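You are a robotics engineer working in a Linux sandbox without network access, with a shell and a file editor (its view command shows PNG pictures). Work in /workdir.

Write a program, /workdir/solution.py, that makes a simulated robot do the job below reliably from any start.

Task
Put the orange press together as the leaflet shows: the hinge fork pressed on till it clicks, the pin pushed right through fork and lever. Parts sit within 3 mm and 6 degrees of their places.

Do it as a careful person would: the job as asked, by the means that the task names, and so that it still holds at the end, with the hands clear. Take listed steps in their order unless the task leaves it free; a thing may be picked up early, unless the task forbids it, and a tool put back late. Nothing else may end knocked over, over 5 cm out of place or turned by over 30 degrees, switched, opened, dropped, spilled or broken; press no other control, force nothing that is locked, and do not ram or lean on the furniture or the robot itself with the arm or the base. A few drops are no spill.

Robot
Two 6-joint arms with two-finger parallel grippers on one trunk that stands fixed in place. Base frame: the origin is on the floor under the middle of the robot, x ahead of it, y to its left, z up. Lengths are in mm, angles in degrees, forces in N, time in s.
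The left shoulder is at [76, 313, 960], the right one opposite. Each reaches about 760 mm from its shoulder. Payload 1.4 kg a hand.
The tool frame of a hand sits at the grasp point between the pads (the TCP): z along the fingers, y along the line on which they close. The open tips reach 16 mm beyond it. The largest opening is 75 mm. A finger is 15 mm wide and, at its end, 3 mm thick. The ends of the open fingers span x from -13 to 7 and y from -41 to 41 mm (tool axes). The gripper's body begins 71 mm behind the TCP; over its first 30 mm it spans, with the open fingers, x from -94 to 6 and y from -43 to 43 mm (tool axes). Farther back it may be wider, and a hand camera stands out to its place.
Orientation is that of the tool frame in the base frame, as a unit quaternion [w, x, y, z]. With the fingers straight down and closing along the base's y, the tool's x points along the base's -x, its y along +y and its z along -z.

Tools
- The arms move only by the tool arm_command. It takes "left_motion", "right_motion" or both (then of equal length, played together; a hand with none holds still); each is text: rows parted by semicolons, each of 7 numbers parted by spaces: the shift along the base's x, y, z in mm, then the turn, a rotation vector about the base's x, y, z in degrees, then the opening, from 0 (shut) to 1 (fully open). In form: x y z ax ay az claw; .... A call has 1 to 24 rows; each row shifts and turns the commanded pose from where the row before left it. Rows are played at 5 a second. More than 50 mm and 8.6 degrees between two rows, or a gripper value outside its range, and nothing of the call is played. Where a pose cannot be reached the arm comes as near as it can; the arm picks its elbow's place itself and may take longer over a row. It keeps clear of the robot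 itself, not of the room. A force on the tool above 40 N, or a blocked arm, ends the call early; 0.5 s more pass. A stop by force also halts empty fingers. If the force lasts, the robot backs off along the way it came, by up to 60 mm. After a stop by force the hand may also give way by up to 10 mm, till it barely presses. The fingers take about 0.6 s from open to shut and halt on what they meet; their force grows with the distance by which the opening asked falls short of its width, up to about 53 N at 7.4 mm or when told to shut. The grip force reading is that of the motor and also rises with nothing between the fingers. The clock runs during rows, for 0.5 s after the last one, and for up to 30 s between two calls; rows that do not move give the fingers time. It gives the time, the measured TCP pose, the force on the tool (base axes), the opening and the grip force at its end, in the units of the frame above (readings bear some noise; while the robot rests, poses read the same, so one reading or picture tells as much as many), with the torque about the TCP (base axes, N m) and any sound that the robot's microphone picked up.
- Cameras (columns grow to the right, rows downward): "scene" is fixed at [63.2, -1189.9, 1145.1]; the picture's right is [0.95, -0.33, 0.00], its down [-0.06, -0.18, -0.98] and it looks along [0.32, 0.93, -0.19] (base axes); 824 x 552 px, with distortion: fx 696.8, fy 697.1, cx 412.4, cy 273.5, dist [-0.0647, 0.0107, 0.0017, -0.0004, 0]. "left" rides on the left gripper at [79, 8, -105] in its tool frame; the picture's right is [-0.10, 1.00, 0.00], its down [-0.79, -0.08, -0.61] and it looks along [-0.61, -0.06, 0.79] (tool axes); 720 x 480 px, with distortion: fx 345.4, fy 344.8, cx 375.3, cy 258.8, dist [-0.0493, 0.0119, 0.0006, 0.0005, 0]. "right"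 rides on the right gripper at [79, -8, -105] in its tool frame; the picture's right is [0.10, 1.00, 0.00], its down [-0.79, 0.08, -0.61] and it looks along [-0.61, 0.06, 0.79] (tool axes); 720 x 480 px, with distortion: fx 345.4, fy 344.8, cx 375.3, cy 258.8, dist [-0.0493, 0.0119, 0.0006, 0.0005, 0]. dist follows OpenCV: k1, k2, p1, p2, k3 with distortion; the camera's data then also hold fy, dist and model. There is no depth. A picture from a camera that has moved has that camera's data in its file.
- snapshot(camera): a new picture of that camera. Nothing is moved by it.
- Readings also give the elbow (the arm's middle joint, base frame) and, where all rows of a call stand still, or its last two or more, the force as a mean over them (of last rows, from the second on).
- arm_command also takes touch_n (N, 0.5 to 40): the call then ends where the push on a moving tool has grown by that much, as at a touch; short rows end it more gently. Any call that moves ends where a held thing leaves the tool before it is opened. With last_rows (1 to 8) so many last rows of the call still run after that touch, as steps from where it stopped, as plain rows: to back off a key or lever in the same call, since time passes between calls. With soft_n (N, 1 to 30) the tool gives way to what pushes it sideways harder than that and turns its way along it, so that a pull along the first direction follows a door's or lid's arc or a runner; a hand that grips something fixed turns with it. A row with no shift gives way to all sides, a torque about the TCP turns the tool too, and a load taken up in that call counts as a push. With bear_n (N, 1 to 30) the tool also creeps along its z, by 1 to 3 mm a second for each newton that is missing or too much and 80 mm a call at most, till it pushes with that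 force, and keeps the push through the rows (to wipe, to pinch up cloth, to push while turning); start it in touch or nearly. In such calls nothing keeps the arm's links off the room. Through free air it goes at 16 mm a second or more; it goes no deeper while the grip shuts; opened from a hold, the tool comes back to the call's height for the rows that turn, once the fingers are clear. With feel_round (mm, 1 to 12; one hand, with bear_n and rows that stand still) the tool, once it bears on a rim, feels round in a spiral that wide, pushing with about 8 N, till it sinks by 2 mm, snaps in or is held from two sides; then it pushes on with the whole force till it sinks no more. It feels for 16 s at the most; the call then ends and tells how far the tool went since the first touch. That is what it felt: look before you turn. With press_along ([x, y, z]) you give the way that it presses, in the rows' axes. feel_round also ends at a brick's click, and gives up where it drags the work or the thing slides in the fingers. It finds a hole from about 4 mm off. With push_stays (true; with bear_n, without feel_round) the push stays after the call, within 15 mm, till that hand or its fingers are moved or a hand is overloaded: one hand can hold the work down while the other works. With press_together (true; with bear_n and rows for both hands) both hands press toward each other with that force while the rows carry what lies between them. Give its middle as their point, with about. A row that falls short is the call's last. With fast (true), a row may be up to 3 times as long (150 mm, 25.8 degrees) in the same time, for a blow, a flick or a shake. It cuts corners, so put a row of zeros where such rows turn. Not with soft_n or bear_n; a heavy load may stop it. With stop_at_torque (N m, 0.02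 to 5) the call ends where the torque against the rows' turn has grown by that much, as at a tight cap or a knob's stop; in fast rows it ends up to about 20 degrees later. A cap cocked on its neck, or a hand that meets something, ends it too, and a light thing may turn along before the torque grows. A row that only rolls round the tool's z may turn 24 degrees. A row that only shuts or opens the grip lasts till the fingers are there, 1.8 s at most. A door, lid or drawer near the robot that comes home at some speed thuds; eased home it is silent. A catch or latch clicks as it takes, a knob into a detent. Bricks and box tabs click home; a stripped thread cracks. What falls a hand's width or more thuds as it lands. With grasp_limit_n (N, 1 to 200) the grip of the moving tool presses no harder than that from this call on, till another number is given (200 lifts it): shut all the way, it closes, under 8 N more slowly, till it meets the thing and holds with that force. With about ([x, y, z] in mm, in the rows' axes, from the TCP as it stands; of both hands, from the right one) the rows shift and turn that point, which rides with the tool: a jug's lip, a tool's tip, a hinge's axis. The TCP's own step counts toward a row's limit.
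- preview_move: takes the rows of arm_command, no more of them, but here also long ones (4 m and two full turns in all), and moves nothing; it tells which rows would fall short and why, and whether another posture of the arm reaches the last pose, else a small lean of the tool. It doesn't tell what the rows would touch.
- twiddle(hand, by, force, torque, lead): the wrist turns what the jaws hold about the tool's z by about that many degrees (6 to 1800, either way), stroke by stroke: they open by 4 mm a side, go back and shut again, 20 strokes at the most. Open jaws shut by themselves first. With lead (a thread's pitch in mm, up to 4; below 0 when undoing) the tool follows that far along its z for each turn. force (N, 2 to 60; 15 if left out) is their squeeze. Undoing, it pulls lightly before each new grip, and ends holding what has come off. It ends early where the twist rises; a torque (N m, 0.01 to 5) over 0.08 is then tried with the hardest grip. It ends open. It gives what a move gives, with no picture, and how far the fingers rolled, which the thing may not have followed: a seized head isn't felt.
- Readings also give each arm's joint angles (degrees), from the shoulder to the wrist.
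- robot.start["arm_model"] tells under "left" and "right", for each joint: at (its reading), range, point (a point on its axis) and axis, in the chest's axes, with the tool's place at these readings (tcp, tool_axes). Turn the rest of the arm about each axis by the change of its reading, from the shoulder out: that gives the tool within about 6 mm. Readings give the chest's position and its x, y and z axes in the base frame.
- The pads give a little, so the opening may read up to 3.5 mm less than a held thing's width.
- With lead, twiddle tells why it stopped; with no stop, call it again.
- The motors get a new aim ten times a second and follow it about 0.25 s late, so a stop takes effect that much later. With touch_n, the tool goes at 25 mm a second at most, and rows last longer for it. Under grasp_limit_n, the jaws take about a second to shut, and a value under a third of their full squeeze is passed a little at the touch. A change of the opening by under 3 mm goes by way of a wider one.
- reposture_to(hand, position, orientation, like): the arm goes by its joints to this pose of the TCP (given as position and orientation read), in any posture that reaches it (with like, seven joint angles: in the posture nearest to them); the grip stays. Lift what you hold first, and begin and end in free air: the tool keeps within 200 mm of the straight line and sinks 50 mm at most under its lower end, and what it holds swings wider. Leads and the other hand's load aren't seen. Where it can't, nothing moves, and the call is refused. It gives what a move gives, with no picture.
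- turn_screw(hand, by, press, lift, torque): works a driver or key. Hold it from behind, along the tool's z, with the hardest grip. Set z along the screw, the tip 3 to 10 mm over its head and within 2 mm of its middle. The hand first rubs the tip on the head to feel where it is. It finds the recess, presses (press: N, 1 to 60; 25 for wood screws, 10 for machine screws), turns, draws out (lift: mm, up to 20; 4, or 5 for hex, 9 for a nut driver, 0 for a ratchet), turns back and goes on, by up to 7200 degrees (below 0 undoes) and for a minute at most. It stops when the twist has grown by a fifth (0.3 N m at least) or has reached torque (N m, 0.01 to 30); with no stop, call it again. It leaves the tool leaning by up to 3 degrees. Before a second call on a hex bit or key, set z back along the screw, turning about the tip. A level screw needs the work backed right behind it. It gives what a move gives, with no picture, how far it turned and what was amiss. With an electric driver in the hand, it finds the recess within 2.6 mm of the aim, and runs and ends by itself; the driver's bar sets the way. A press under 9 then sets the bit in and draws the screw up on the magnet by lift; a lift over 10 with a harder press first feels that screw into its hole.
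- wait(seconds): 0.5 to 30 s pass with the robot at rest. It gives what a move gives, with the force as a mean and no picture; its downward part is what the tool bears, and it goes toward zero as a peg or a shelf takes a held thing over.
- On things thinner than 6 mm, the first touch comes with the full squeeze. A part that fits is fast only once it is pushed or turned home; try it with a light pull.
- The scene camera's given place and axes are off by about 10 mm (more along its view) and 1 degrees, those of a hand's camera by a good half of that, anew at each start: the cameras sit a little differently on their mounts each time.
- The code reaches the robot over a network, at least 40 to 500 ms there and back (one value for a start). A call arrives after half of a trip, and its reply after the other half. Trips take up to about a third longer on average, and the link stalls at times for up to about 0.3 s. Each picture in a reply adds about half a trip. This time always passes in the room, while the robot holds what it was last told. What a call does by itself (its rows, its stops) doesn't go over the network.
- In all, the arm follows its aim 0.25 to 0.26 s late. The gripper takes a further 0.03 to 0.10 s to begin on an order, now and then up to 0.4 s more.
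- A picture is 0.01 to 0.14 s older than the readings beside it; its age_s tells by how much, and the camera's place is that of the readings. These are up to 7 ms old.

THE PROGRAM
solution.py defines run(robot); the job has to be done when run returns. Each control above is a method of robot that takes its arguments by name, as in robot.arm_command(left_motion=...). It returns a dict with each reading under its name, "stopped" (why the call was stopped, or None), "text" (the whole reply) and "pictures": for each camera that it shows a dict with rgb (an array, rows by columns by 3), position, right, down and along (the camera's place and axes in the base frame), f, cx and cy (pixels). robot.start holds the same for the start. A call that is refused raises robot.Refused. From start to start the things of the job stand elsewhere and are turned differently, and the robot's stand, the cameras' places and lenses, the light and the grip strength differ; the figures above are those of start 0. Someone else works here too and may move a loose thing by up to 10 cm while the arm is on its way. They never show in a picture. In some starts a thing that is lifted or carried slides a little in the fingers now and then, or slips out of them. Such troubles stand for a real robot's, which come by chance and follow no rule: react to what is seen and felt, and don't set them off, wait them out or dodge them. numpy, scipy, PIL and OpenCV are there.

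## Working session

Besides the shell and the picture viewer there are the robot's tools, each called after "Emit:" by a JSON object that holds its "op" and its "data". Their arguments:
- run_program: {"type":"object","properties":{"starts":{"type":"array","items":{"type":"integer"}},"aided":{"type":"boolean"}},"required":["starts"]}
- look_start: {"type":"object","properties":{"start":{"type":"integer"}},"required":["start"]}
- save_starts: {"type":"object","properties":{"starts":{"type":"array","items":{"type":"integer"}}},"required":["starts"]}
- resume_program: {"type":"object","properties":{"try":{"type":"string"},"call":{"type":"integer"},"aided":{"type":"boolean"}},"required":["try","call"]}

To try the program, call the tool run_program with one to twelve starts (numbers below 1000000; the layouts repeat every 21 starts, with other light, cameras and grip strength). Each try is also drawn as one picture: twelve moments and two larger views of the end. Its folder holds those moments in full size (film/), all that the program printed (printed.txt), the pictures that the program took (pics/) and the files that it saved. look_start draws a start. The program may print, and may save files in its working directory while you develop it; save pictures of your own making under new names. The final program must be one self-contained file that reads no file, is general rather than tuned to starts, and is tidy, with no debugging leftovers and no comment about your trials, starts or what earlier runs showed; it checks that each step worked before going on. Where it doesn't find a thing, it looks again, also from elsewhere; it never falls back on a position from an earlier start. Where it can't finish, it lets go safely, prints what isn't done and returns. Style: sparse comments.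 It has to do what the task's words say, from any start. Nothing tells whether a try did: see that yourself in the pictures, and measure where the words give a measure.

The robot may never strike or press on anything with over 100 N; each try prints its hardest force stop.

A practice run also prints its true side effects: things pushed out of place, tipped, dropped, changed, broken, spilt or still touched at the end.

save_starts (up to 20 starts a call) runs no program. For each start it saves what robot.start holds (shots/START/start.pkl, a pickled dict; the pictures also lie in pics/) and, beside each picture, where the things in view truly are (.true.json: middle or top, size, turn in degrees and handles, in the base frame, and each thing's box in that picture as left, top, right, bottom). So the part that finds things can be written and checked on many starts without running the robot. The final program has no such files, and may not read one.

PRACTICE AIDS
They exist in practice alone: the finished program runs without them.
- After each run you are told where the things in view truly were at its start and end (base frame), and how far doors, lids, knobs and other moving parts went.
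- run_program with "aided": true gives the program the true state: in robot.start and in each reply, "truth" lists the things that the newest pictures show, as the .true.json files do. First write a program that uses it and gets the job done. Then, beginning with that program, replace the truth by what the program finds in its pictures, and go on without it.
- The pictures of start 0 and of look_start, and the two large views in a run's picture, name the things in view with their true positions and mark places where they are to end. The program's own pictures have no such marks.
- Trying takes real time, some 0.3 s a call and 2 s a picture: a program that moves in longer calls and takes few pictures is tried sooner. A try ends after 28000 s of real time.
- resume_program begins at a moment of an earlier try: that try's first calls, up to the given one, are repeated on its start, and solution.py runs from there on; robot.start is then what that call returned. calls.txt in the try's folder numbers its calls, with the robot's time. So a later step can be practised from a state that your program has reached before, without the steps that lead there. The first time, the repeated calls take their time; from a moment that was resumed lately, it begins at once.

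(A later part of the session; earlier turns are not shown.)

```bash
cd /workdir; cat dev/src/c_kit.py dev/src/f_plan.py
```

```text
# ---------------------------------------------------------------- the kit and the hand
# Every part's frame has the axes of the finished press: x from ring to column, z up.

ALONG_Y = pose(np.array([[1., 0, 0], [0, 0, -1], [0, 1, 0]]))
RING_X = -79.4
EYE_Z = 44
HOLE_Z = 41.2
FORK_Z = 127


def base_shape():
    plate = rounded(np.array([[-155., -65], [29.9, -49.9], [29.9, 49.9], [-155, 65]]), (29.6, 20, 20, 29.6))
    column = [level(square(side), z) for side, z in ((17.9, 15), (17.9, 142.9), (14.7, 145))]
    return Shape(prism(plate, 3.2, 15, ORANGE, 2.2), loft(column, STEEL, .3))


@lru_cache(maxsize=None)
def leaflet_shape():
    return Shape(moved(prism(rect(-210, 210, 0, 2), 0, 306, GREY), pose(rot(X, -30))))


def sleeve_shape():
    return Shape(prism(rounded(square(26.6), [3.1] * 4, 4), 0, 74, BLACK, .3, rounded(square(18.9), [.2] * 4, 4)))


def ring_shape():
    return Shape(prism(square(29.4), 0, 34.5, ORANGE, .7, square(18.1)),
                 prism(circle(47.5, 48, RING_X), .6, 10.4, ORANGE, .1, circle(39.6, 48, RING_X)),
                 prism(rect(RING_X + 41.5, -14, -10.8, 10.8), .6, 10.4, ORANGE))


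def funnel_shape():
    profile = [(9, 0), (9, 4.4), (38.7, 22.2), (38.7, 34.3), (46.8, 34.3), (46.8, 62.1), (44.2, 62.1), (44.2, 37.3),
               (36.4, 37.3), (36.4, 22.5), (6.2, 5), (6.2, 0)]
    return Shape(lathe(profile, STEEL, 48, hollow=True))


def strainer_shape():
    cone = [(19.5, 19.1), (19.4, 28), (16.3, 37), (9.2, 45.5), (.5, 50.5)]
    return Shape(prism(circle(43, 48), 0, 19.1, STEEL, .3), lathe(cone, STEEL, 20))


def fork_shape():
    a = np.radians(np.arange(0, 181, 15))
    cheek = np.r_[np.c_[14.9 * np.cos(a), HOLE_Z + 14.9 * np.sin(a)], [[-14.9, 24], [0, 24], [14.9, 24]]]
    hole = np.roll(circle(4.2, 16, 0, HOLE_Z), 2, 0)
    return Shape(prism(square(29.3), 0, 24.9, ORANGE, 1), prism(rect(16.8, 20.8, -14.9, 14.9), 12.6, 44.2, ORANGE, 1),
                 *[moved(prism(cheek, y, y + 6.25, ORANGE, .3, hole), ALONG_Y) for y in (8.75, -15)])


BAR = shift(0, 0, EYE_Z) @ pose(rot(Y, 2.6))


def lever_shape():
    dome = [(35.6, 0), (34.8, 13), (29.9, 26), (24.6, 36.2), (13.7, 46.2), (13.7, 48)]
    return Shape(moved(prism(circle(16.5, 24, 0, EYE_Z), -7.9, 7.9, ORANGE, .3, circle(4.3, 24, 0, EYE_Z)), ALONG_Y),
                 moved(prism(rect(-129, -8, -8, 8), -1.4, 14.4, ORANGE, .3), BAR),
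                 moved(prism(circle(11.7, 24, -5.9), -196.8, -127.7, BLACK, 2.4), BAR @ pose(rot(Y, 90))),
                 lathe(dome, ORANGE, 32, -79.1))


def pin_shape():
    lay = pose(rot(X, -90))
    return Shape(moved(prism(circle(10.4, 6), -22, 0, GOLD, .3), lay),
                 moved(lathe([(3.85, 0), (3.85, 34.8), (2.9, 35.8)], STEEL, 20), lay))


def blade(z, outer):
    z, outer = [16, -10.7, -25] + z, [3, 7.6, 13.5] + outer
    back, inner = [-5.5, -28.5, -42.4, -75, -92], [0, .6, 2, 3.2, 6.4]
    return loft([level(rect(b, 7.1, i, o), h) for h, b, i, o in zip(z, back, inner, outer)], BLACK, .5)


@lru_cache(maxsize=None)
def hand_shape(side, width):
    """The fingers at an opening, in the tool frame. The two hands mirror each other."""
    mirror, out = np.diag([1., -1, 1, 1]), shift(0, width / 2, 0)
    pieces = [moved(blade([-49, -63.3], [23.5, 23.6]), out), moved(blade([-53.2, -61.4], [25.3, 25.2]), mirror @ out),
              moved(prism(rect(-35, 6.2, -35.1, 24.3), -69.3, -62.3, BLACK, .5), out),
              prism(rect(-94, 3, -43, 43), -100, -72, OTHER), prism(rect(-40, -10, -43, 43), -72, -66, OTHER),
              lathe([(30, -190), (30, -100)], OTHER, 10, -44)]
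    return Shape(*[moved(p, mirror) if side == 'right' else p for p in pieces])


@lru_cache(maxsize=None)
def hand_spheres(side, width):
    skin = hand_shape(side, width).cloud(7)
    skin = skin[skin[:, 2] > -70]
    skin = skin[(skin[:, 2] > -15) | (np.arange(len(skin)) % 3 == 0)]
    y = 8 if side == 'left' else -8
    balls = [(x, y, -87, 21) for x in (-78, -44, -10) for y in (-28, 0, 28)]
    balls += [(-44, 0, z, 40) for z in (-112, -135, -160)] + [(x, y, -112, 12) for x in (10, 30, 50)] + [(85, y, -112, 26)]
    balls = np.array(balls, float)
    return np.r_[skin, balls[:, :3]], np.r_[np.zeros(len(skin)), balls[:, 3]]


class Grasp:
    """The tool frame T in a part's frame. Only a firm grasp may put the part in its seat."""

    def __init__(self, T, width, spare, cost, firm):
        self.T, self.width, self.open, self.cost, self.firm = T, width, min(width + spare, 75), cost, firm


def pinches(point, closing, width, past, most=180, step=10, toward=-Z, floor=None, spare=24, cost=0., firm=True):
    """Grasps that close on a point, at leans of up to most. The tips go past it by so much, or down to a floor."""
    grasps = []
    for lean in np.radians(np.arange(-most, min(most + 1, 180), step)):
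        approach = turned(toward, closing, lean)
        if floor is not None:
            past = (point[2] - floor - 6.3 * abs(np.sin(lean))) / np.cos(lean)
        for c in (closing, -closing):
            R = np.c_[cross(c, approach), c, approach]
            grasps.append(Grasp(pose(R, point - R @ [1, 0, 16 - past]), width, spare, cost, firm))
    return grasps


def copies(grasps, poses):
    return [Grasp(T @ g.T, g.width, g.open - g.width, g.cost, g.firm) for T in poses for g in grasps]


def spins(axis, step, span=360):
    return [pose(rot(axis, a)) for a in range(0, span, step)]


def resting(shape, up):
    """The pose of a shape on a plane at height 0, with its direction up pointing up."""
    up = unit(np.array(up, float))
    R = rotv(unit(cross(up, Z) + 1e-6 * X) * np.arccos(up[2]))
    return pose(R, (0, 0, -(shape.V @ up).min()))


class Part:
    """A part comes to its seat along way, over the length travel, mouth first. It looks the same in the poses alike.
    blob is the colour, size and place of the patch by which it is spotted; ups are the ways it lies if it falls.
    It is a close fit in the directions tight, and is pushed toward stop as well as along its way."""

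    def __init__(self, shape, weight, seat, travel, blob, grasps, ups, alike=(np.eye(4),), mouth=(0, 0, 0),
                 way=-Z, tight=(X, Y), stop=0 * X):
        self.shape, self.weight, self.seat, self.travel = shape, weight, shift(seat), travel
        self.way, self.tight, self.stop = way, np.array(tight), stop
        self.colour, self.size, self.anchor = blob[0], blob[1], np.array(blob[2], float)
        self.holds, self.alike, self.round, self.mouth = grasps, alike, len(alike) > 12, np.array(mouth, float)
        self.rests = [resting(shape, up) for up in [Z, *ups]]

    @cached_property
    def grasps(self):
        tree = cKDTree(self.shape.cloud(3))
        spheres = [hand_spheres('left', round(g.open)) for g in self.holds]
        return [g for g, (centres, radii) in zip(self.holds, spheres)
                if (tree.query(apply(g.T, centres - 4 * Z), distance_upper_bound=45)[0] - radii).min() > 2.5]

    def turns(self, rest):
        """How many headings look the same when it lies as rest."""
        return sum((rest @ S)[2, :3] @ rest[2, :3] > .999 for S in self.alike)

    def twin(self, T, like):
        """The change of the part's frame that brings the pose T nearest to like and leaves its looks."""
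        M = inv(T) @ like
        if self.round:
            return pose(rot(Z, heading(M)))
        return min(self.alike, key=lambda S: apart(S, M)[1])


BASE = Part(base_shape(), 0, (0, 0, 0), 0, (ORANGE, 130, (-62, 0, 15)), [], [])
BASE.rests = [np.eye(4)]


def make_kit():
    at = lambda *p: np.array(p, float)
    ends = [np.eye(4), pose(rot(X, 180), 74 * Z)]
    tube = pinches(at(0, 0, 64), Y, 26.5, 9, 120, cost=.4) + pinches(at(0, 0, 52), Y, 26.5, 9, 80)
    collar = pinches(at(0, 0, 18), Y, 30, 11) + pinches(at(0, 0, 26), X, 30, 9, 60, spare=20, cost=.5)
    band = (pinches(at(-43.5, 0, 5.3), X, 8, 2.5, step=30, cost=2, firm=False)
            + pinches(at(-43.5, 0, 5.5), Z, 9.6, 8, 60, 30, X, cost=3, firm=False))
    band = copies(band, [pose(rot(Z, a), RING_X * X) for a in range(-120, 121, 30)])
    rim = pinches(at(45.4, 0, 54), X, 3, 10, 70, spare=22)
    spout = pinches(at(0, 0, 2), X, 18, 2, 60, 30, Z, cost=3, firm=False)
    cone = pinches(at(0, 0, 27), X, 38, 0, 50, floor=20, spare=18)
    edge = pinches(at(33, 0, 9.5), Z, 19, 6, 60, 30, -X, spare=20, cost=2, firm=False)
    cheeks = (pinches(at(0, 0, 29), Y, 30, 12) + pinches(at(0, 0, 15), Y, 30, 10, cost=.8)
              + pinches(at(3, 0, 21), X, 35.5, 10, cost=.8))
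    bar = [g for x in (-60, -85, -110) for g in pinches(at(x, 0, 6.5), Y, 16, 8, 60, cost=abs(x + 85) / 50)]
    handle = copies(pinches(at(-142, 0, 0), Y, 23, 9, 45, 15, cost=2), spins(X, 15))
    head = pinches(at(0, -13.5, 0), X, 20.5, 0, 50, floor=-8.5)
    flats = pinches(at(0, -11, 0), Z, 18, 8, 180, 20, X, cost=2)
    return {
        'sleeve': Part(sleeve_shape(), 0.3, (0, 0, 16), 129, (BLACK, 30, (0, 0, 40)),
                       copies(copies(tube, spins(Z, 90, 180)), ends), [X], [S @ E for E in ends for S in spins(Z, 90)]),
        'ring': Part(ring_shape(), 0.8, (0, 0, 89.7), 55.3, (ORANGE, 32, (0, 0, 20)), collar + band,
                     [(.21, 0, -.98), (-.36, .93, 0), (-.36, -.93, 0)]),
        'funnel': Part(funnel_shape(), 0.9, (RING_X, 0, 66.1), 35, (GREY, 85, (0, 0, 50)),
                       copies(rim, spins(Z, 20)) + copies(spout, spins(Z, 30, 180)), [(.6, 0, .8), X, -Z], spins(Z, 20),
                       mouth=(0, 0, 22)),
        'strainer': Part(strainer_shape(), 0.6, (RING_X, 0, 103.2), 25, (GREY, 85, (0, 0, 20)),
                         copies(cone, spins(Z, 20, 180)) + copies(edge, spins(Z, 20)), [(.59, 0, -.81), X], spins(Z, 20)),
        'fork': Part(fork_shape(), 0.4, (0, 0, FORK_Z), 145 - FORK_Z, (ORANGE, 34, (0, 0, 25)), cheeks,
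                     [Y, -Y, X, -X, (-.58, 0, -.81), (-.9, 0, .43)]),
        'lever': Part(lever_shape(), 2, (0, 0, FORK_Z + HOLE_Z - EYE_Z), 31.4, (ORANGE, 65, (-79, 0, 25)),
                      copies(bar, [BAR]) + copies(handle, [BAR @ shift(0, 0, 5.9)]),
                      [(-.02, .85, -.53), (-.02, -.85, -.53), (-.06, 0, -1)], mouth=(0, 0, EYE_Z - 12),
                      tight=[Y], stop=X),
        'pin': Part(pin_shape(), 0.2, (0, -15, FORK_Z + HOLE_Z), 36, (GOLD, 22, (0, -11, 0)),
                    copies(head, spins(Y, 60)) + copies(flats, spins(Y, 60, 180)), [Y], spins(Y, 60), (0, 36, 0),
                    way=Y, tight=(X, Z)),
    }


# ---------------------------------------------------------------- planning

TABLE = 740.
WAYS = (0., .8, 3.)


class Space:
    """How far an arm and its load keep from obstacle points, the table and the robot's stand."""

    def __init__(self, arm, points, load=np.zeros((0, 3)), floor=TABLE):
        self.arm, self.tree, self.load, self.floor = arm, cKDTree(points), load, floor

    def clearance(self, q, width):
        """For each row of joint angles, up to 40 mm."""
        centres, radii = self.arm.spheres(q, width, self.load)
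        x, y, z = np.moveaxis(centres, -1, 0)
        stand = np.hypot(np.maximum(x - 150, 0), np.maximum(z - 872, 0))
        shoulder = np.hypot(np.maximum(np.hypot(x - 60, np.abs(y) - 300) - 65, 0), np.maximum(z - 1010, 0))
        room = np.minimum.reduce([stand, shoulder, z - self.floor + 1])
        for pick, bound in ((radii == 0, 43), (radii > 0, 95)):
            room[:, pick] = np.minimum(room[:, pick], self.tree.query(centres[:, pick], eps=.1, distance_upper_bound=bound)[0] - 2.5)
        return np.minimum((room - radii).min(1), 40)

    def escape(self, q, width, margin):
        """Joint angles along a short straight way from a tight place into free air."""
        T, here = self.arm.tools(q[None])[0], self.clearance(q[None], width)[0]
        best, inward = (here, q[None]), unit((self.arm.point[0] - T[:3, 3]) * [1, 1, 0])
        for way in (Z, Z - T[:3, 2], -T[:3, 2], Z + inward, Z + T[:3, 0], inward, T[:3, 0]) if here < margin else ():
            Q = self.arm.joints(np.array([shifted(T, unit(way) * d) for d in np.arange(0, 130, 9.)]))
            Q = Q[np.minimum.accumulate(self.arm.slack(Q)) > min(1, self.arm.slack(q) - 1)]
            if len(Q):
                room = self.clearance(Q, width)
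                room = np.minimum(room, margin) * (np.minimum.accumulate(room) > min(here - 1.5, 5)) - .05 * np.arange(len(Q))
                best = max(best, (room.max(), Q[:room.argmax() + 1]), key=lambda b: b[0])
        return best[1]

    def path(self, start, end, width, margin=24):
        """Joint angles along a clear way between two postures, or None."""
        def trace(*corners):
            return np.vstack([np.linspace(a, b, int(np.abs(b - a).max() / .04) + 2)[1:] for a, b in zip(corners, corners[1:])])

        def clear(Q):
            return all(self.clearance(Q[k::6], width).min() >= need for k in (2, 5, 0, 3, 1, 4) if k < len(Q))

        if not np.isfinite(end).all():
            return None
        need = min(*self.clearance(np.array([start, end]), width), margin) - 2
        if np.abs(end - start).max() < .25 and clear(trace(start, end)):
            return trace(start, end)
        out, back = self.escape(start, width, margin), self.escape(end, width, margin)[::-1]
        start, end = out[-1], back[0]
        need = max(min(*self.clearance(np.array([start, end]), width), margin) - 4, 4)
        rng, n = np.random.default_rng(0), 300
        detour = rng.uniform(0, 1, (n, 1)) * rng.normal([0, -.45, .15, .15, 0, 0], [.15, .3, .35, .35, .15, .1], (n, 6))
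        detour[0] = 0
        vias = start + np.sort(rng.choice([0, .1, .3, .5, .7, .9, 1], (n, 2)))[..., None] * (end - start) + detour[:, None]
        vias = vias[self.arm.slack(vias).min(1) > min(2, *self.arm.slack(np.array([start, end]))) - .1]
        corners = np.concatenate([np.tile(start, (len(vias), 1, 1)), vias, np.tile(end, (len(vias), 1, 1))], 1)
        for k in np.argsort(norm(np.diff(corners, axis=1) * [1.5, 1.5, 1.5, 1, 1, .5], axis=2).sum(1)):
            if self.clearance(vias[k], width).min() > need and clear(trace(*corners[k])):
                return np.vstack([out, out[-1:], trace(*corners[k]), back[:1], back])


def backed(T, way, distance):
    """Tool poses drawn back: upward, and the more against the fingers the greater way is."""
    T = np.array(T)
    T[..., :3, 3] += distance * unit(Z - way * T[..., :3, 2])
    return T


def strain(arm, *poses):
    """A cost for each tool pose that grows toward the arm's limits; its followers in poses count too."""
    slack = np.min([arm.slack(arm.joints(T)) for T in poses], 0)
    return np.where(slack > 3, np.maximum(20 - slack, 0) / 8, np.inf)


def viewpoints(arm, target, near, far, n=700, seed=0):
    """Postures that put the target in the half of the picture above the fingers; with their camera poses."""
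    rng = np.random.default_rng(seed)
    to = np.asarray(target) - arm.point[0]
    heading = np.degrees(np.arctan2(to[1], to[0]))
    angles = np.c_[heading + rng.uniform(-100, 100, n), -rng.uniform(-25, 60, n), rng.uniform(-70, 70, n)]
    R = Rotation.from_euler('ZYZ', angles, degrees=True).as_matrix() @ aim(0)
    ray = R @ arm.mount[:3, :3] @ unit(np.c_[rng.uniform(-.35, .35, n), rng.uniform(-.34, -.26, n), np.ones(n)])[..., None]
    T = np.tile(np.eye(4), (n, 1, 1))
    T[:, :3, :3], T[:, :3, 3] = R, target - rng.uniform(near, far, (n, 1)) * ray[..., 0] - R @ arm.mount[:3, 3]
    q = arm.joints(T)
    good = arm.slack(q) > 6
    return q[good], T[good] @ arm.mount


class Leg:
    """One carry: which arm takes which grasp, and where to."""

    def __init__(self, arm, grasp, origin, way_in, target, way_out, final):
        self.arm, self.grasp, self.final = arm, grasp, final
        self.origin, self.way_in, self.target, self.way_out = origin, way_in, target, way_out


def blindness(arm, part, grasp, T, others=(), back=0):
    """A cost for how little the hand's camera sees of a part that lies at T when the hand is at, or over, its grasp."""
    view = arm.imagine(shifted(T @ grasp.T, back * Z) @ arm.mount, grasp.open)
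    depth = apply(inv(view.T) @ T, Outline(view, Body(part.shape, T), others, step=6, most=100).P)[:, 2]
    return 12 if len(depth) < 12 or depth.min() < 55 else max(45 - len(depth), 0) / 8


def plan_leg(arms, part, now, goals, axis, spots, obstacles, others, handicap):
    """The first carry on the cheapest way of a part from its pose now to a goal.
    spots yields lists of poses on the table, which are drawn on while there is no good way without them."""
    G = np.array([g.T for g in part.grasps])
    tips = np.array([[(x, y * (g.open / 2 + 3), 16, 1) for x in (-5.5, 7.1) for y in (-1, 1)] for g in part.grasps])
    barred = np.array([not g.firm for g in part.grasps])
    tree, skin = cKDTree(obstacles), part.shape.cloud(3)
    spaces = [Space(arm, obstacles) for arm in arms]
    stations, ways = [now] + goals, {}

    def costs(poses, at_goal):
        T = np.array(poses)[:, None] @ G
        lowest = dot(T[:, :, None, 2], tips).min(2)
        good = (T[..., 2, 2] < -.25) & (lowest > TABLE - 1.5) & ~(barred & at_goal)
        T, rows = T[good], np.full((len(arms), *good.shape), np.inf, np.float32)
        more = [shifted(T, -axis * (part.travel + 10))] if at_goal else []
        for row, arm in zip(rows, arms) if len(T) else ():
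            row[good] = strain(arm, T, backed(T, .8, 50), *more) + 2 * (1 + T[:, 2, 2]) + np.maximum(T[:, 2, 2] + .6, 0) * 6
        return np.hstack(rows)

    def check(station, column):
        """The best way to come or go at a station, and what its tightness costs."""
        arm, space, grasp = arms[column // len(G)], spaces[column // len(G)], part.grasps[column % len(G)]
        T, at_goal = stations[station] @ grasp.T, 0 < station <= len(goals)
        own = Space(arm, apply(stations[station], skin))
        if station > len(goals) and tree.query(apply(stations[station], part.shape.cloud(12)))[0].min() < 25:
            C[station] = np.inf
            return 0, np.inf
        room = [40]
        if at_goal:
            q = arm.joints(np.array([shifted(T, -axis * d) for d in np.linspace(3, part.travel + 10, 6)]))
            room.append(space.clearance(q, grasp.width).min())
        options = []
        for way in WAYS:
            q = arm.joints(np.array([backed(T, way, d) for d in (5, 14, 25, 40, 55)]))
            if arm.slack(q).min() > 2:
                width = grasp.width + 10 if station else grasp.open
                least = min(*room, space.clearance(q, width).min(), own.clearance(q, grasp.open).min() + 2)
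                options.append((max(8 - least, 0) / 3 + way / 10 if least > 1.5 else np.inf, way))
        cost, way = min(options, default=(np.inf, 0))
        if cost < np.inf and not at_goal:
            cost += sum(blindness(arm, part, grasp, stations[station], others, back) * k for back, k in ((0, 1), (55, .4)))
        return way, cost

    own_cost = np.concatenate([np.array([g.cost for g in part.grasps]) + handicap(arm) for arm in arms]).astype(np.float32)
    C = np.vstack([costs([now], False), costs(goals, True)])
    first, stop, bearable = 1 + len(goals), 5, 7
    for _ in range(1500):
        route, best = cheapest_route(C, own_cost, first, stop)
        more = next(spots, None) if best > bearable and C[0].min() < np.inf else None
        if more is not None:
            for k in range(0, len(more), 60):
                poses = np.array(more[k:k + 60])
                C = np.vstack([C, costs(poses, False) + norm(poses[:, :3, 3] - now[:3, 3], axis=1)[:, None].astype(np.float32) / 400])
            stations, bearable = stations + more, 40
            continue
        if best == np.inf:
            return None
        fresh = [cell for cell in route if cell not in ways]
        if not fresh:
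            (_, column), (station, _) = route[:2]
            leg = Leg(arms[column // len(G)], part.grasps[column % len(G)], now, ways[route[0]], stations[station], ways[route[1]], station < first)
            leg.cost, leg.hops = best, len(route) // 2  # dev
            return leg
        for cell in fresh:
            ways[cell], extra = check(*cell)
            C[cell] += extra
        for cell in ways:
            C[cell] -= .02


def cheapest_route(C, own_cost, first, stop):
    """C holds the cost of each hold (column) at the start (row 0), at goals and, from row first on, at spots."""
    onward, tables = C[1:first].min(0) + own_cost, [(C[1:first].argmin(0) + 1, None)]
    totals = [C[0] + onward]
    for _ in range(2 if len(C) > first else 0):
        leave = C[first:] + onward
        through = C[first:] + leave.min(1)[:, None]
        onward = through.min(0) + own_cost + stop
        tables.append((through.argmin(0) + first, leave.argmin(1)))
        totals.append(C[0] + onward)
    hops, column = np.unravel_index(np.argmin(totals), np.shape(totals))
    route, station = [], 0
    for target, next_column in tables[hops::-1]:
        route += [(station, column), (target[column], column)]
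        station = target[column]
        column = column if next_column is None else next_column[station - first]
    return route, np.min(totals)
```

```bash
cd /workdir; cat dev/src/d_vision.py; cat dev/wrap.py dev/lib.py dev/sh.py dev/brief.py
```

```text
# ---------------------------------------------------------------- pictures

def ramp(x, low, high):
    return np.clip((x - low) / (high - low), 0, 1)


def sample(image, uv, border=cv2.BORDER_REPLICATE):
    return cv2.remap(image, uv.astype(np.float32), None, cv2.INTER_LINEAR, borderMode=border).astype(np.float32)


def packed(shares):
    return (np.clip(shares, 0, 1) * 255).astype(np.uint8)


def share(image, uv, border=cv2.BORDER_REPLICATE):
    return sample(image, uv, border) / 255


class Body:
    def __init__(self, shape, T, rest=np.eye(4), rims_only=False):
        self.shape, self.T, self.rest, self.rims_only = shape, T, rest, rims_only


class View:
    """A picture with the pose T of its camera and the fingers that stand in it."""

    def __init__(self, picture, T, white=np.ones(3), hand=None):
        self.picture, self.rgb, self.T, self.white, self.hand = picture, picture['rgb'], T, white, hand
        self.f = np.array([picture['f'], picture.get('fy', picture['f'])])
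        self.c = np.array([picture['cx'], picture['cy']])
        self.dist = np.array(picture.get('dist', np.zeros(5)), float)
        self.size = np.array(self.rgb.shape[1::-1])

    def pixel(self, P):
        """Pixels of points given in the camera's frame."""
        xy = np.clip(P[..., :2] / np.maximum(P[..., 2:], 1e-3), -2, 2)
        k1, k2, p1, p2 = self.dist[:4]
        x, y, r = xy[..., 0], xy[..., 1], dot(xy, xy)
        skewed = np.stack([2 * p1 * x * y + p2 * (r + 2 * x * x), p1 * (r + 2 * y * y) + 2 * p2 * x * y], -1)
        return (xy * (1 + k1 * r + k2 * r * r)[..., None] + skewed) * self.f + self.c

    def project(self, P):
        return self.pixel(apply(inv(self.T), P))

    def rays(self, uv):
        K = np.array([[self.f[0], 0, self.c[0]], [0, self.f[1], self.c[1]], [0, 0, 1]])
        xy = cv2.undistortPoints(np.array(uv, float).reshape(-1, 1, 2), K, self.dist)[:, 0]
        return np.c_[xy, np.ones(len(xy))]

    def onto(self, uv, z):
        d = self.rays(uv) @ self.T[:3, :3].T
        return self.T[:3, 3] + d * (z - self.T[2, 3]) / np.minimum(d[:, 2:], -1e-3)

    def inside(self, uv, margin=3):
        return ((uv >= margin) & (uv < self.size - 1 - margin)).all(-1)

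    def occluders(self, bodies):
        return list(bodies) + ([Body(self.hand.shape, self.T @ self.hand.T)] if self.hand else [])

    def cover(self, bodies, margin=2):
        """The pixels that these bodies or the hand take up."""
        mask = np.zeros(self.rgb.shape[:2], np.uint8)
        for body in self.occluders(bodies):
            M, s = inv(self.T) @ body.T, body.shape
            V = apply(M, s.V)
            faces = s.F[(s.N @ inv(M)[:3, 3] > s.level) & (V[s.F, 2] > 5).all(1)]
            for corners in np.rint(self.pixel(V)).astype(np.int32)[faces]:
                cv2.fillConvexPoly(mask, corners, 255)
        return cv2.dilate(mask, np.ones((2 * margin + 1,) * 2, np.uint8))

    @cached_property
    def image(self):
        return cv2.GaussianBlur(np.ascontiguousarray(self.rgb, np.uint8), (0, 0), .6)

    @cached_property
    def classes(self):
        """For each pixel, how much it looks like each of the parts' colours."""
        r, g, b = np.moveaxis(self.image / self.white.astype(np.float32) + 2, -1, 0)
        bright = np.percentile(r[::8, ::8], 80)
        hue = (g - b) / np.maximum(r - b, 1)
        orange = ramp(g / r, .8, .66) * ramp(hue, .56, .44)
        gold = ramp(b / r, .56, .42) * ramp(hue, .48, .58)
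        grey = ramp(b / r, .82, .95)
        black = ramp(r, .62 * bright, .42 * bright) * np.maximum(ramp(b / r, .6, .8), ramp(r, 45, 25) * ramp(g / r, .6, .75))
        return packed(np.stack([orange, black, gold, grey], -1))

    @cached_property
    def masks(self):
        return cv2.split(self.classes)

    @cached_property
    def light(self):
        return packed(ramp(self.image[..., 0] / np.percentile(self.image[::8, ::8, 0], 80), .4, .55))

    @cached_property
    def wood(self):
        return np.minimum(self.light, 255 - np.maximum(self.masks[ORANGE - 1], self.masks[GREY - 1] * (self.image.max(2) < 245)))

    @cached_property
    def ridges(self):
        """Edge strength, from 0 to 1, across each of 8 directions."""
        image = np.sqrt(self.image + np.float32(8))
        gx, gy = cv2.Scharr(image, -1, 1, 0) / 32, cv2.Scharr(image, -1, 0, 1) / 32
        xx, xy, yy = dot(gx, gx), dot(gx, gy), dot(gy, gy)
        strength = np.sqrt(xx + yy)
        strength *= strength / (strength + .3) / (cv2.dilate(strength, np.ones((3, 3))) + 1e-3)
        angle = np.arctan2(2 * xy, xx - yy)
        layers = [packed(strength * np.maximum(np.cos(angle - k * np.pi / 4), 0) ** 2) for k in range(8)]
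        return [cv2.GaussianBlur(cv2.dilate(layer, np.ones((3, 3))), (0, 0), 1.2) for layer in layers]


def cast(view, bodies, rays):
    """Depth, body index and face of the first hit along rays in the camera's frame."""
    depth, who, face = np.full(len(rays), 1e6), np.full(len(rays), -1), np.zeros(len(rays), int)
    for k, body in enumerate(bodies):
        s, M = body.shape, inv(view.T) @ body.T
        c = apply(M, s.middle)
        near = np.flatnonzero(norm(cross(unit(rays), c), axis=1) < s.radius)
        front = np.flatnonzero(s.N @ inv(M)[:3, 3] - s.level > .01)
        if not len(near) or not len(front):
            continue
        tri = apply(M, s.V)[s.F[front]]
        if (tri[..., 2] > 1).all():
            xy, span = tri[..., :2] / tri[..., 2:], rays[near, :2]
            keep = ((xy.max(1) > span.min(0)) & (xy.min(1) < span.max(0))).all(1)
            tri, front = tri[keep], front[keep]
        if not len(front):
            continue
        planes = cross(tri[:, [1, 2, 0]], tri[:, [2, 0, 1]])
        planes = (planes / dot(planes[:, 0], tri[:, 0])[:, None, None]).transpose(1, 2, 0)
        a, b, c = rays[near].astype(np.float32) @ planes.astype(np.float32)
        closeness = (a + b + c) * (np.minimum(np.minimum(a, b), c) >= 0)
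        best = closeness.argmax(1)
        d = 1 / np.maximum(closeness[np.arange(len(near)), best], 1e-6)
        hit = d < depth[near] - 1e-2
        depth[near[hit]], who[near[hit]], face[near[hit]] = d[hit], k, front[best[hit]]
    return depth, who, face


class Outline:
    """Points on the edges of a body that a view can see, with the colours on both sides."""

    def __init__(self, view, body, others=(), step=3.5, most=400, margin=3):
        self.view, self.body = view, body
        s, M = body.shape, inv(view.T) @ body.T
        eye = inv(M)[:3, 3]
        facing = (s.N @ eye > s.level)[s.sides]
        rim = (facing[:, 0] != facing[:, 1]) & s.convex
        V = apply(M, s.V)
        e = np.flatnonzero((rim | facing.all(1) & s.crease) & (V[s.E][..., 2] > 20).all(1))
        length = norm(np.diff(view.pixel(V)[s.E[e]], axis=1)[:, 0], axis=1)
        at = np.arange(.5, length.sum(), max(step, length.sum() / most / 1.5))
        k = np.searchsorted(np.cumsum(length), at)
        e, t = e[k], ((np.cumsum(length)[k] - at) / length[k])[:, None]
        P = s.V[s.E[e, 0]] * t + s.V[s.E[e, 1]] * (1 - t)
        n1, n2 = s.N[s.sides[e]].transpose(1, 0, 2)
        out = unit(cross(s.along[e], P - eye))
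        out *= np.sign(dot(out, n1 + n2))[:, None]
        round_off = np.where(rim[e, None], out, unit(n1 + n2)) - (n1 + n2) / np.maximum(1 + dot(n1, n2), .5)[:, None]
        C = apply(M, P)
        keep = view.inside(view.pixel(C), margin)
        e, t, P, C, out, round_off = [a[keep] for a in (e, t, P, C, out, round_off)]
        aside = out @ M[:3, :3].T * (2.5 * C[:, 2:] / view.f[0])
        probes = np.vstack([C, C - aside, C + aside, C - 2.5 * aside, C + 2.5 * aside])
        bodies = [body] + [b for b in view.occluders(others) if b is not body]
        depth, who, face = [a.reshape(5, -1) for a in cast(view, bodies, probes / probes[:, 2:])]
        keep = (depth[0] > C[:, 2] - .7) & ~((who > 0) & (depth < C[:, 2] - 4))[1:].any(0)
        colour, normal = np.zeros(who.shape, int), np.zeros(who.shape + (3,))
        for k, b in enumerate(bodies):
            colour[who == k], normal[who == k] = b.shape.colour[face[who == k]], b.shape.N[face[who == k]] @ b.T[:3, :3].T
        alike = (colour[1] == colour[2]) & (dot(normal[1], normal[2]) > .93) & (np.abs(depth[1] - depth[2]) < 12)
        keep &= ~alike & (who[1] == 0) & (rim[e] | (who[2] == 0)) & (colour[1] != OTHER)
        if body.rims_only:
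            keep &= who[2] != 0
        self.edge, self.t, self.rim = e[keep], t[keep], rim[e[keep]]
        self.P, self.out = (P + round_off * s.bevel[e, None])[keep], out[keep]
        self.inner, self.outer = colour[1, keep], colour[2, keep]
        self.blur = (s.bevel[e] * view.f[0] / C[:, 2] * np.where(rim[e], .1, .6))[keep]

    def place(self):
        """Camera-frame points, their pixels, and the pixel directions across their edges."""
        M = inv(self.view.T) @ self.body.T
        C = apply(M, self.P)
        uv = self.view.pixel(C)
        along = unit(self.view.pixel(C + self.body.shape.along[self.edge] @ M[:3, :3].T * .1) - uv)
        across = along[:, ::-1] * [1, -1]
        return C, uv, across * np.sign(dot(across, self.view.pixel(C + self.out @ M[:3, :3].T * .1) - uv))[:, None]

    def rate(self, uv):
        """How well the picture bears out each row of pixel places for these points."""
        across, weight = self.place()[2], np.where(self.rim, 1., .5)
        sector = np.rint(np.arctan2(across[:, 1], across[:, 0]) * 8 / np.pi).astype(int) % 8
        looks = [(self.view.ridges[k], sector == k, 0, 1) for k in range(8)]
        for colour in set(self.inner) & set(PAINTED):
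            mask, own = self.view.masks[colour - 1], self.inner == colour
            looks += [(mask, own, -3, .5), (mask, own & (self.outer != colour), 3, -.5)]
        return sum((gain * share(image, uv[:, pick] + aside * across[pick], cv2.BORDER_CONSTANT) @ weight[pick]
                    for image, pick, aside, gain in looks if pick.any()), np.zeros(len(uv)))

    def match(self, reach):
        """Looks across each edge point for the picture's edge, up to reach pixels away."""
        _, uv, across = self.place()
        if not len(uv):
            self.target, self.across, self.weight = uv, across, np.zeros(0)
            return
        s = np.arange(-np.ceil(reach) - 3, np.ceil(reach) + 3.1, .5)
        line = uv[:, None] + across[:, None] * s[:, None]
        along = across[:, None, ::-1] * [1, -1]
        profile = sum(sample(self.view.image, line + along * k) for k in (-1.2, 0, 1.2)) / 3
        change = profile[:, 7:-5] - profile[:, 5:-7]
        slope = norm(change, axis=-1) + 1.5 * norm(change - dot(change, unit(profile[:, 6:-6]))[..., None] * unit(profile[:, 6:-6]), axis=-1)
        rows = np.arange(len(uv))
        classes = np.dstack([np.zeros(line.shape[:2]), share(self.view.classes, line)])
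        own = classes[rows, :, np.minimum(self.inner, GREY)]
        painted = np.isin(self.inner, PAINTED)[:, None]
        agree = np.where(painted, .1 + own[:, 2:-10], 1) * np.where(painted & (self.inner != self.outer)[:, None], 1.3 - own[:, 10:-2], 1)
        contrast = slope / (slope + 3 + .06 * norm(profile[:, 6:-6], axis=-1))
        s = s[6:-6]
        peak = np.zeros(slope.shape, bool)
        peak[:, 1:-1] = (slope[:, 1:-1] > slope[:, :-2]) & (slope[:, 1:-1] >= slope[:, 2:])
        k = np.clip((peak * contrast * agree * np.exp(-(s / reach) ** 2)).argmax(1), 1, len(s) - 2)
        a, b, c = slope[rows, k - 1], slope[rows, k], slope[rows, k + 1]
        offset = s[k] + .25 * np.clip((a - c) / np.minimum(a - 2 * b + c, -1e-6), -1, 1)
        self.target, self.across = uv + across * offset[:, None], across
        self.weight = peak[rows, k] * ramp(contrast[rows, k], .1, .55) * np.minimum(agree[rows, k], 1)

    def misses(self):
        return dot(self.view.pixel(apply(inv(self.view.T) @ self.body.T, self.P)) - self.target, self.across)

    def support(self):
        """The share of the edge points that lie on edges in the picture."""
        return np.mean(self.weight * np.exp(-(self.misses() / (1.5 + self.blur)) ** 2)) if len(self.P) else 0.

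    def slopes(self):
        """How the misses change with a nudge of the body and with one of the camera."""
        W = apply(self.body.T, self.P)
        C = apply(inv(self.view.T), W)
        g = np.c_[self.across * self.view.f / C[:, 2:], -dot(self.across * self.view.f, C[:, :2]) / C[:, 2] ** 2]
        g = g @ self.view.T[:3, :3].T
        return np.c_[g, cross(W - self.body.T[:3, 3], g)], -np.c_[g, cross(W - self.view.T[:3, 3], g)]


class Tie:
    """A prior: the frame `at` of b lies at T in the frame `on` of a (or in the room), to within mm and degrees."""

    def __init__(self, b, mm, degrees, a=None, T=None, at=np.eye(4), on=np.eye(4)):
        self.a, self.b, self.at, self.on = a or Body(None, np.eye(4)), b, at, on
        self.T = inv(self.a.T @ on) @ b.T @ at if T is None else T
        self.W = np.diag(1 / np.r_[np.ones(3) * mm, np.ones(3) * np.radians(degrees)])

    def terms(self):
        A, B = self.a.T @ self.on, self.b.T @ self.at
        slopes = []
        for sign, owner in ((1, self.b), (-1, self.a)):
            lever = np.eye(6)
            lever[:3, 3:] = -skew(B[:3, 3] - owner.T[:3, 3])
            slopes.append((owner, sign * self.W @ np.kron(np.eye(2), A[:3, :3].T) @ lever))
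        return self.W @ gap(self.T, inv(A) @ B), slopes


def fit(pairs, ties, others=(), reaches=(8, 5, 3, 2, 2)):
    """Moves the tied views and bodies until, in each pair, the body's edges lie on those in the picture."""
    free = list({id(t.b): t.b for t in ties}.values())
    at = {id(v): slice(6 * k, 6 * k + 6) for k, v in enumerate(free)}
    for n, reach in enumerate(reaches):
        if n % 2 == 0 and (n == 0 or n < len(reaches) - 1):
            outlines = [Outline(v, b, others) for v, b in pairs]
        for o in outlines:
            o.match(reach)
        for _ in range(3):
            terms = [t.terms() for t in ties]
            for o in outlines:
                miss, scale = o.misses(), np.hypot(np.where(o.rim, 1., 1.5), o.blur)
                w = (np.sqrt(o.weight / (1 + (miss / ((.45 * reach - .4) * scale)) ** 2) ** 2) / scale / max(1, reach / 2))[:, None]
                terms.append((w[:, 0] * miss, list(zip((o.body, o.view), (w * J for J in o.slopes())))))
            H, g = 1e-9 * np.eye(6 * len(free)), np.zeros(6 * len(free))
            for miss, slopes in terms:
                slopes = [(at[id(v)], J) for v, J in slopes if id(v) in at]
                for i, A in slopes:
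                    g[i] += A.T @ miss
                    for j, B in slopes:
                        H[i, j] += A.T @ B
            step = -np.linalg.solve(H, g)
            for v in free:
                v.T = nudge(v.T, step[at[id(v)]])
    return outlines, np.linalg.inv(H)


def slide(outlines, reach, pull=.15):
    """The pixel shift that best lays the outlines of one view on its picture, and its score."""
    d = np.arange(-reach, reach + 1, 2.)
    shifts = np.stack(np.meshgrid(d, d), -1).reshape(-1, 2)
    score = sum(o.rate(o.place()[1] + shifts[:, None]) for o in outlines) * (1 - pull * norm(shifts, axis=1) / reach)
    return shifts[score.argmax()], score.max() / max(sum(len(o.P) for o in outlines), 30)


def register(view, bodies, reach, others=(), spins=(0,), mm=15, degrees=4):
    """Moves the camera so that bodies of known place fall on their pictures. Returns outlines and covariance."""
    start, best = view.T, []
    for spin in spins:
        view.T = start @ pose(rot(Z, spin))
        outlines = [Outline(view, b, [*bodies, *others], step=5, most=120, margin=-reach / 2) for b in bodies]
        pixels, score = slide(outlines, reach)
        middle = view.project(apply(bodies[0].T, bodies[0].shape.middle))
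        seen, meant = unit(view.rays([middle + pixels, middle]))
        best.append((score, view.T @ pose(rotv(cross(seen, meant)))))
    view.T = max(best, key=lambda b: b[0])[1]
    reaches = (12, 8, 6, 4, 3, 2, 2) if reach > 15 else (6, 4, 3, 2, 2)
    return fit([(view, b) for b in bodies], [Tie(view, mm, degrees, T=start)], [*bodies, *others], reaches)


def support(outlines, least=40):
    counts = [len(o.P) for o in outlines]
    return np.dot(counts, [o.support() for o in outlines]) / max(sum(counts), least)
import os, functools
STOP_AFTER = None
RESUME = None
PIC_DIR = None
COUNT = {'calls': 0, 'pics': 0, 'marks': 0}
def _view_state(v):
    d = {k: x for k, x in v.__dict__.items() if k not in ('rgb', 'image', 'classes', 'masks', 'ridges', 'light', 'wood')}
    d['picture'] = {**d['picture'], 'rgb': np.zeros((v.size[1], v.size[0], 0), np.uint8)}
    return d
def _view_getattr(v, k):
    if k != 'rgb': raise AttributeError(k)
    d, n = v.__dict__['source']
    d = d or PIC_DIR
    files = sorted((f for f in glob.glob(d + '/pics/*.png') if not os.path.basename(f).startswith('000')), key=lambda f: int(os.path.basename(f).split('_')[0]))
    v.rgb = cv2.imread(files[n])[..., ::-1].copy()
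    return v.rgb
View.__getstate__ = _view_state
View.__getattr__ = _view_getattr
_look = Arm.look
def _look2(self):
    v = _look(self); v.source = (None, COUNT['pics']); COUNT['pics'] += 1
    return v
Arm.look = _look2
class Tap:
    def __init__(s, robot): s._r = robot; s.start = robot.start; s.Refused = robot.Refused; s.t = 0
    def __getattr__(s, k):
        if k.startswith('__'): raise AttributeError(k)
        def call(**kw):
            r = getattr(s._r, k)(**kw); COUNT['calls'] += 1
            s.t = r.get('time_s', s.t)
            CALLS.append((k, kw, {a: b for a, b in r.items() if a != 'pictures'}))
            return r
        return call
    def __reduce__(s): return (type(None), ())
CALLS = []
FITS = []
class _P(pickle.Pickler):
    def persistent_id(s, o):
        if isinstance(o, Tap): return 'robot'
        if isinstance(o, type) and o.__module__ == Arm.__module__: return 'class:' + o.__name__
        if isinstance(o, dict) and 'pictures' in o and o['pictures']: return 'reply'
class _U(pickle.Unpickler):
    robot = None
    def persistent_load(s, k):
        return s.robot if k == 'robot' else {} if k == 'reply' else globals()[k[6:]]
def mark(tag, obj):
    os.makedirs('marks', exist_ok=True)
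    with open('marks/%03d_%s_c%d.pkl' % (COUNT['marks'], tag, COUNT['calls']), 'wb') as f: _P(f).dump(obj)
    COUNT['marks'] += 1
def unmark(fn, robot=None):
    global PIC_DIR
    PIC_DIR = os.path.dirname(os.path.dirname(fn))
    u = _U(open(fn, 'rb')); u.robot = robot
    return u.load()
def log(*a):
    with open('log.txt', 'a') as f: print('[%d %.0fs]' % (COUNT['calls'], next((c[2]['time_s'] for c in CALLS[::-1] if 'time_s' in c[2]), 0)), *a, file=f)
def finish():
    pickle.dump(CALLS, open('calls.pkl', 'wb')); pickle.dump(FITS, open('fits.pkl', 'wb'))
DEG = np.array([1, 1, 1, 57.3, 57.3, 57.3])
LIVE = False
np.set_printoptions(precision=1, suppress=True, linewidth=200, legacy='1.25')
def shot(tag, outlines, focus=None):
    if not LIVE: return
    os.makedirs('shots', exist_ok=True)
    names = {id(p.shape): n for n, p in JOB.kit.items()}
    FITS.append((COUNT['calls'], tag, [dict(name=names.get(id(o.body.shape), 'base'), T=o.body.T, rest=o.body.rest, cam=o.view.T, source=o.view.source[1], white=o.view.white,
        picture={**o.view.picture, 'rgb': None}, support=o.support(), **{k: getattr(o, k) for k in 'edge t rim P out inner outer blur'.split()}) for o in outlines]))
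    ims = []
    for v in {id(o.view): o.view for o in outlines}.values():
        mine = [o for o in outlines if o.view is v]
        ims.append(draw(v, mine, size=400, pad=20 if focus is None else 45, text='%d %s' % (COUNT['calls'], tag), focus=focus))
    cv2.imwrite('shots/%03d_%s.jpg' % (COUNT['calls'], tag), np.hstack(ims))
_mark, _log = mark, log
def mark(tag, obj):
    if LIVE: _mark(tag, obj)
def log(*a):
    _log(*a) if LIVE else print(*a)
def dev_run(robot):
    global LIVE, JOB
    LIVE = True
    cv2.setNumThreads(1)
    robot = Tap(robot); t = time.process_time()
    if RESUME:
        def off(f):
            j = unmark(f)
            return sum(norm(a.read[:3, 3] - robot.start[a.side + '_position']) for a in j.arms) + norm(j.arms[0].drawn_mount[:3, 3] * 0)
        f = min([RESUME] if isinstance(RESUME, str) else RESUME, key=off)
        print('resume', f, off(f))
        job = unmark(f, robot)
        COUNT['calls'] = int(f.split('_c')[-1][:-4])
        COUNT['pics'] = len(robot.start.get('pictures') or ())
        job.kit = make_kit()
        for n, b in job.parts.items(): b.shape = job.kit[n].shape; b.rest = getattr(b, 'rest', job.kit[n].rests[0])
        job.base.shape = BASE.shape
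        job.failures = []
        for a in job.arms: a.__dict__.setdefault('weight', 0); a.__dict__.setdefault('adrift', False)
    else:
        job = Job(robot)
    JOB = job
    try:
        job.work()
        print('done')
    except Stuck as e:
        print('STUCK', e)
    finally:
        mark('end', job); finish(); job.leave(); finish(); print('cpu %.0f' % (time.process_time() - t), 'missing', job.missing())
run = dev_run
import os
_d = os.path.dirname(os.path.abspath(__file__)) if '__file__' in globals() else '/workdir/dev'
for _f in ('sol.py', 'dbg.py', 'wrap.py'):
    exec(compile(open('/workdir/dev/' + _f).read(), '/workdir/dev/' + _f, 'exec'))
def marks(run, tag=''):
    return sorted(glob.glob('/workdir/runs/%s/marks/*%s*' % (run, tag)))
def overlay(v, bodies, scale=2/3, others=()):
    im = np.ascontiguousarray(v.rgb[..., ::-1]).copy()
    for b in bodies:
        o = Outline(v, b, [*bodies, *others])
        if len(o.P):
            for p in o.place()[1]: cv2.circle(im, tuple(np.rint(p * 16).astype(int)), 16, (255, 0, 0), -1, cv2.LINE_AA, 4)
    return cv2.resize(im[::-1, ::-1], None, fx=scale, fy=scale, interpolation=cv2.INTER_AREA)
import sys,glob,cv2,numpy as np
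run=sys.argv[1]; lo,hi=int(sys.argv[2]),int(sys.argv[3]); size=int(sys.argv[4]) if len(sys.argv)>4 else 350
tiles=[]
for f in sorted(glob.glob('/workdir/runs/%s/shots/*'%run)):
    if lo<=int(f.split('/')[-1].split('_')[0])<=hi:
        im=cv2.imread(f); tiles+=[cv2.resize(im[:,k:k+400],(size,size),interpolation=cv2.INTER_AREA) for k in range(0,im.shape[1],400)]
cols=min(1400//size,len(tiles))
while len(tiles)%cols: tiles.append(tiles[0]*0)
cv2.imwrite('/tmp/a.png',np.vstack([np.hstack(tiles[i:i+cols]) for i in range(0,len(tiles),cols)]))
"""python brief.py RUNPREFIX [regex]: key lines of the logs."""
import sys,glob,re
pat=sys.argv[2] if len(sys.argv)>2 else r'leg|DROP|seat\?|seek|put back|no way|fell|wiggled|on press'
for d in sorted(glob.glob('/workdir/runs/%s*'%sys.argv[1])):
    print('==',d.split('/')[-1],open(d+'/printed.txt').read().strip()[-300:].replace('\n',' | '))
    for l in open(d+'/log.txt'):
        if re.search(pat,l): print('  ',re.sub(r' +',' ',l.rstrip().replace('array',''))[:170])
```

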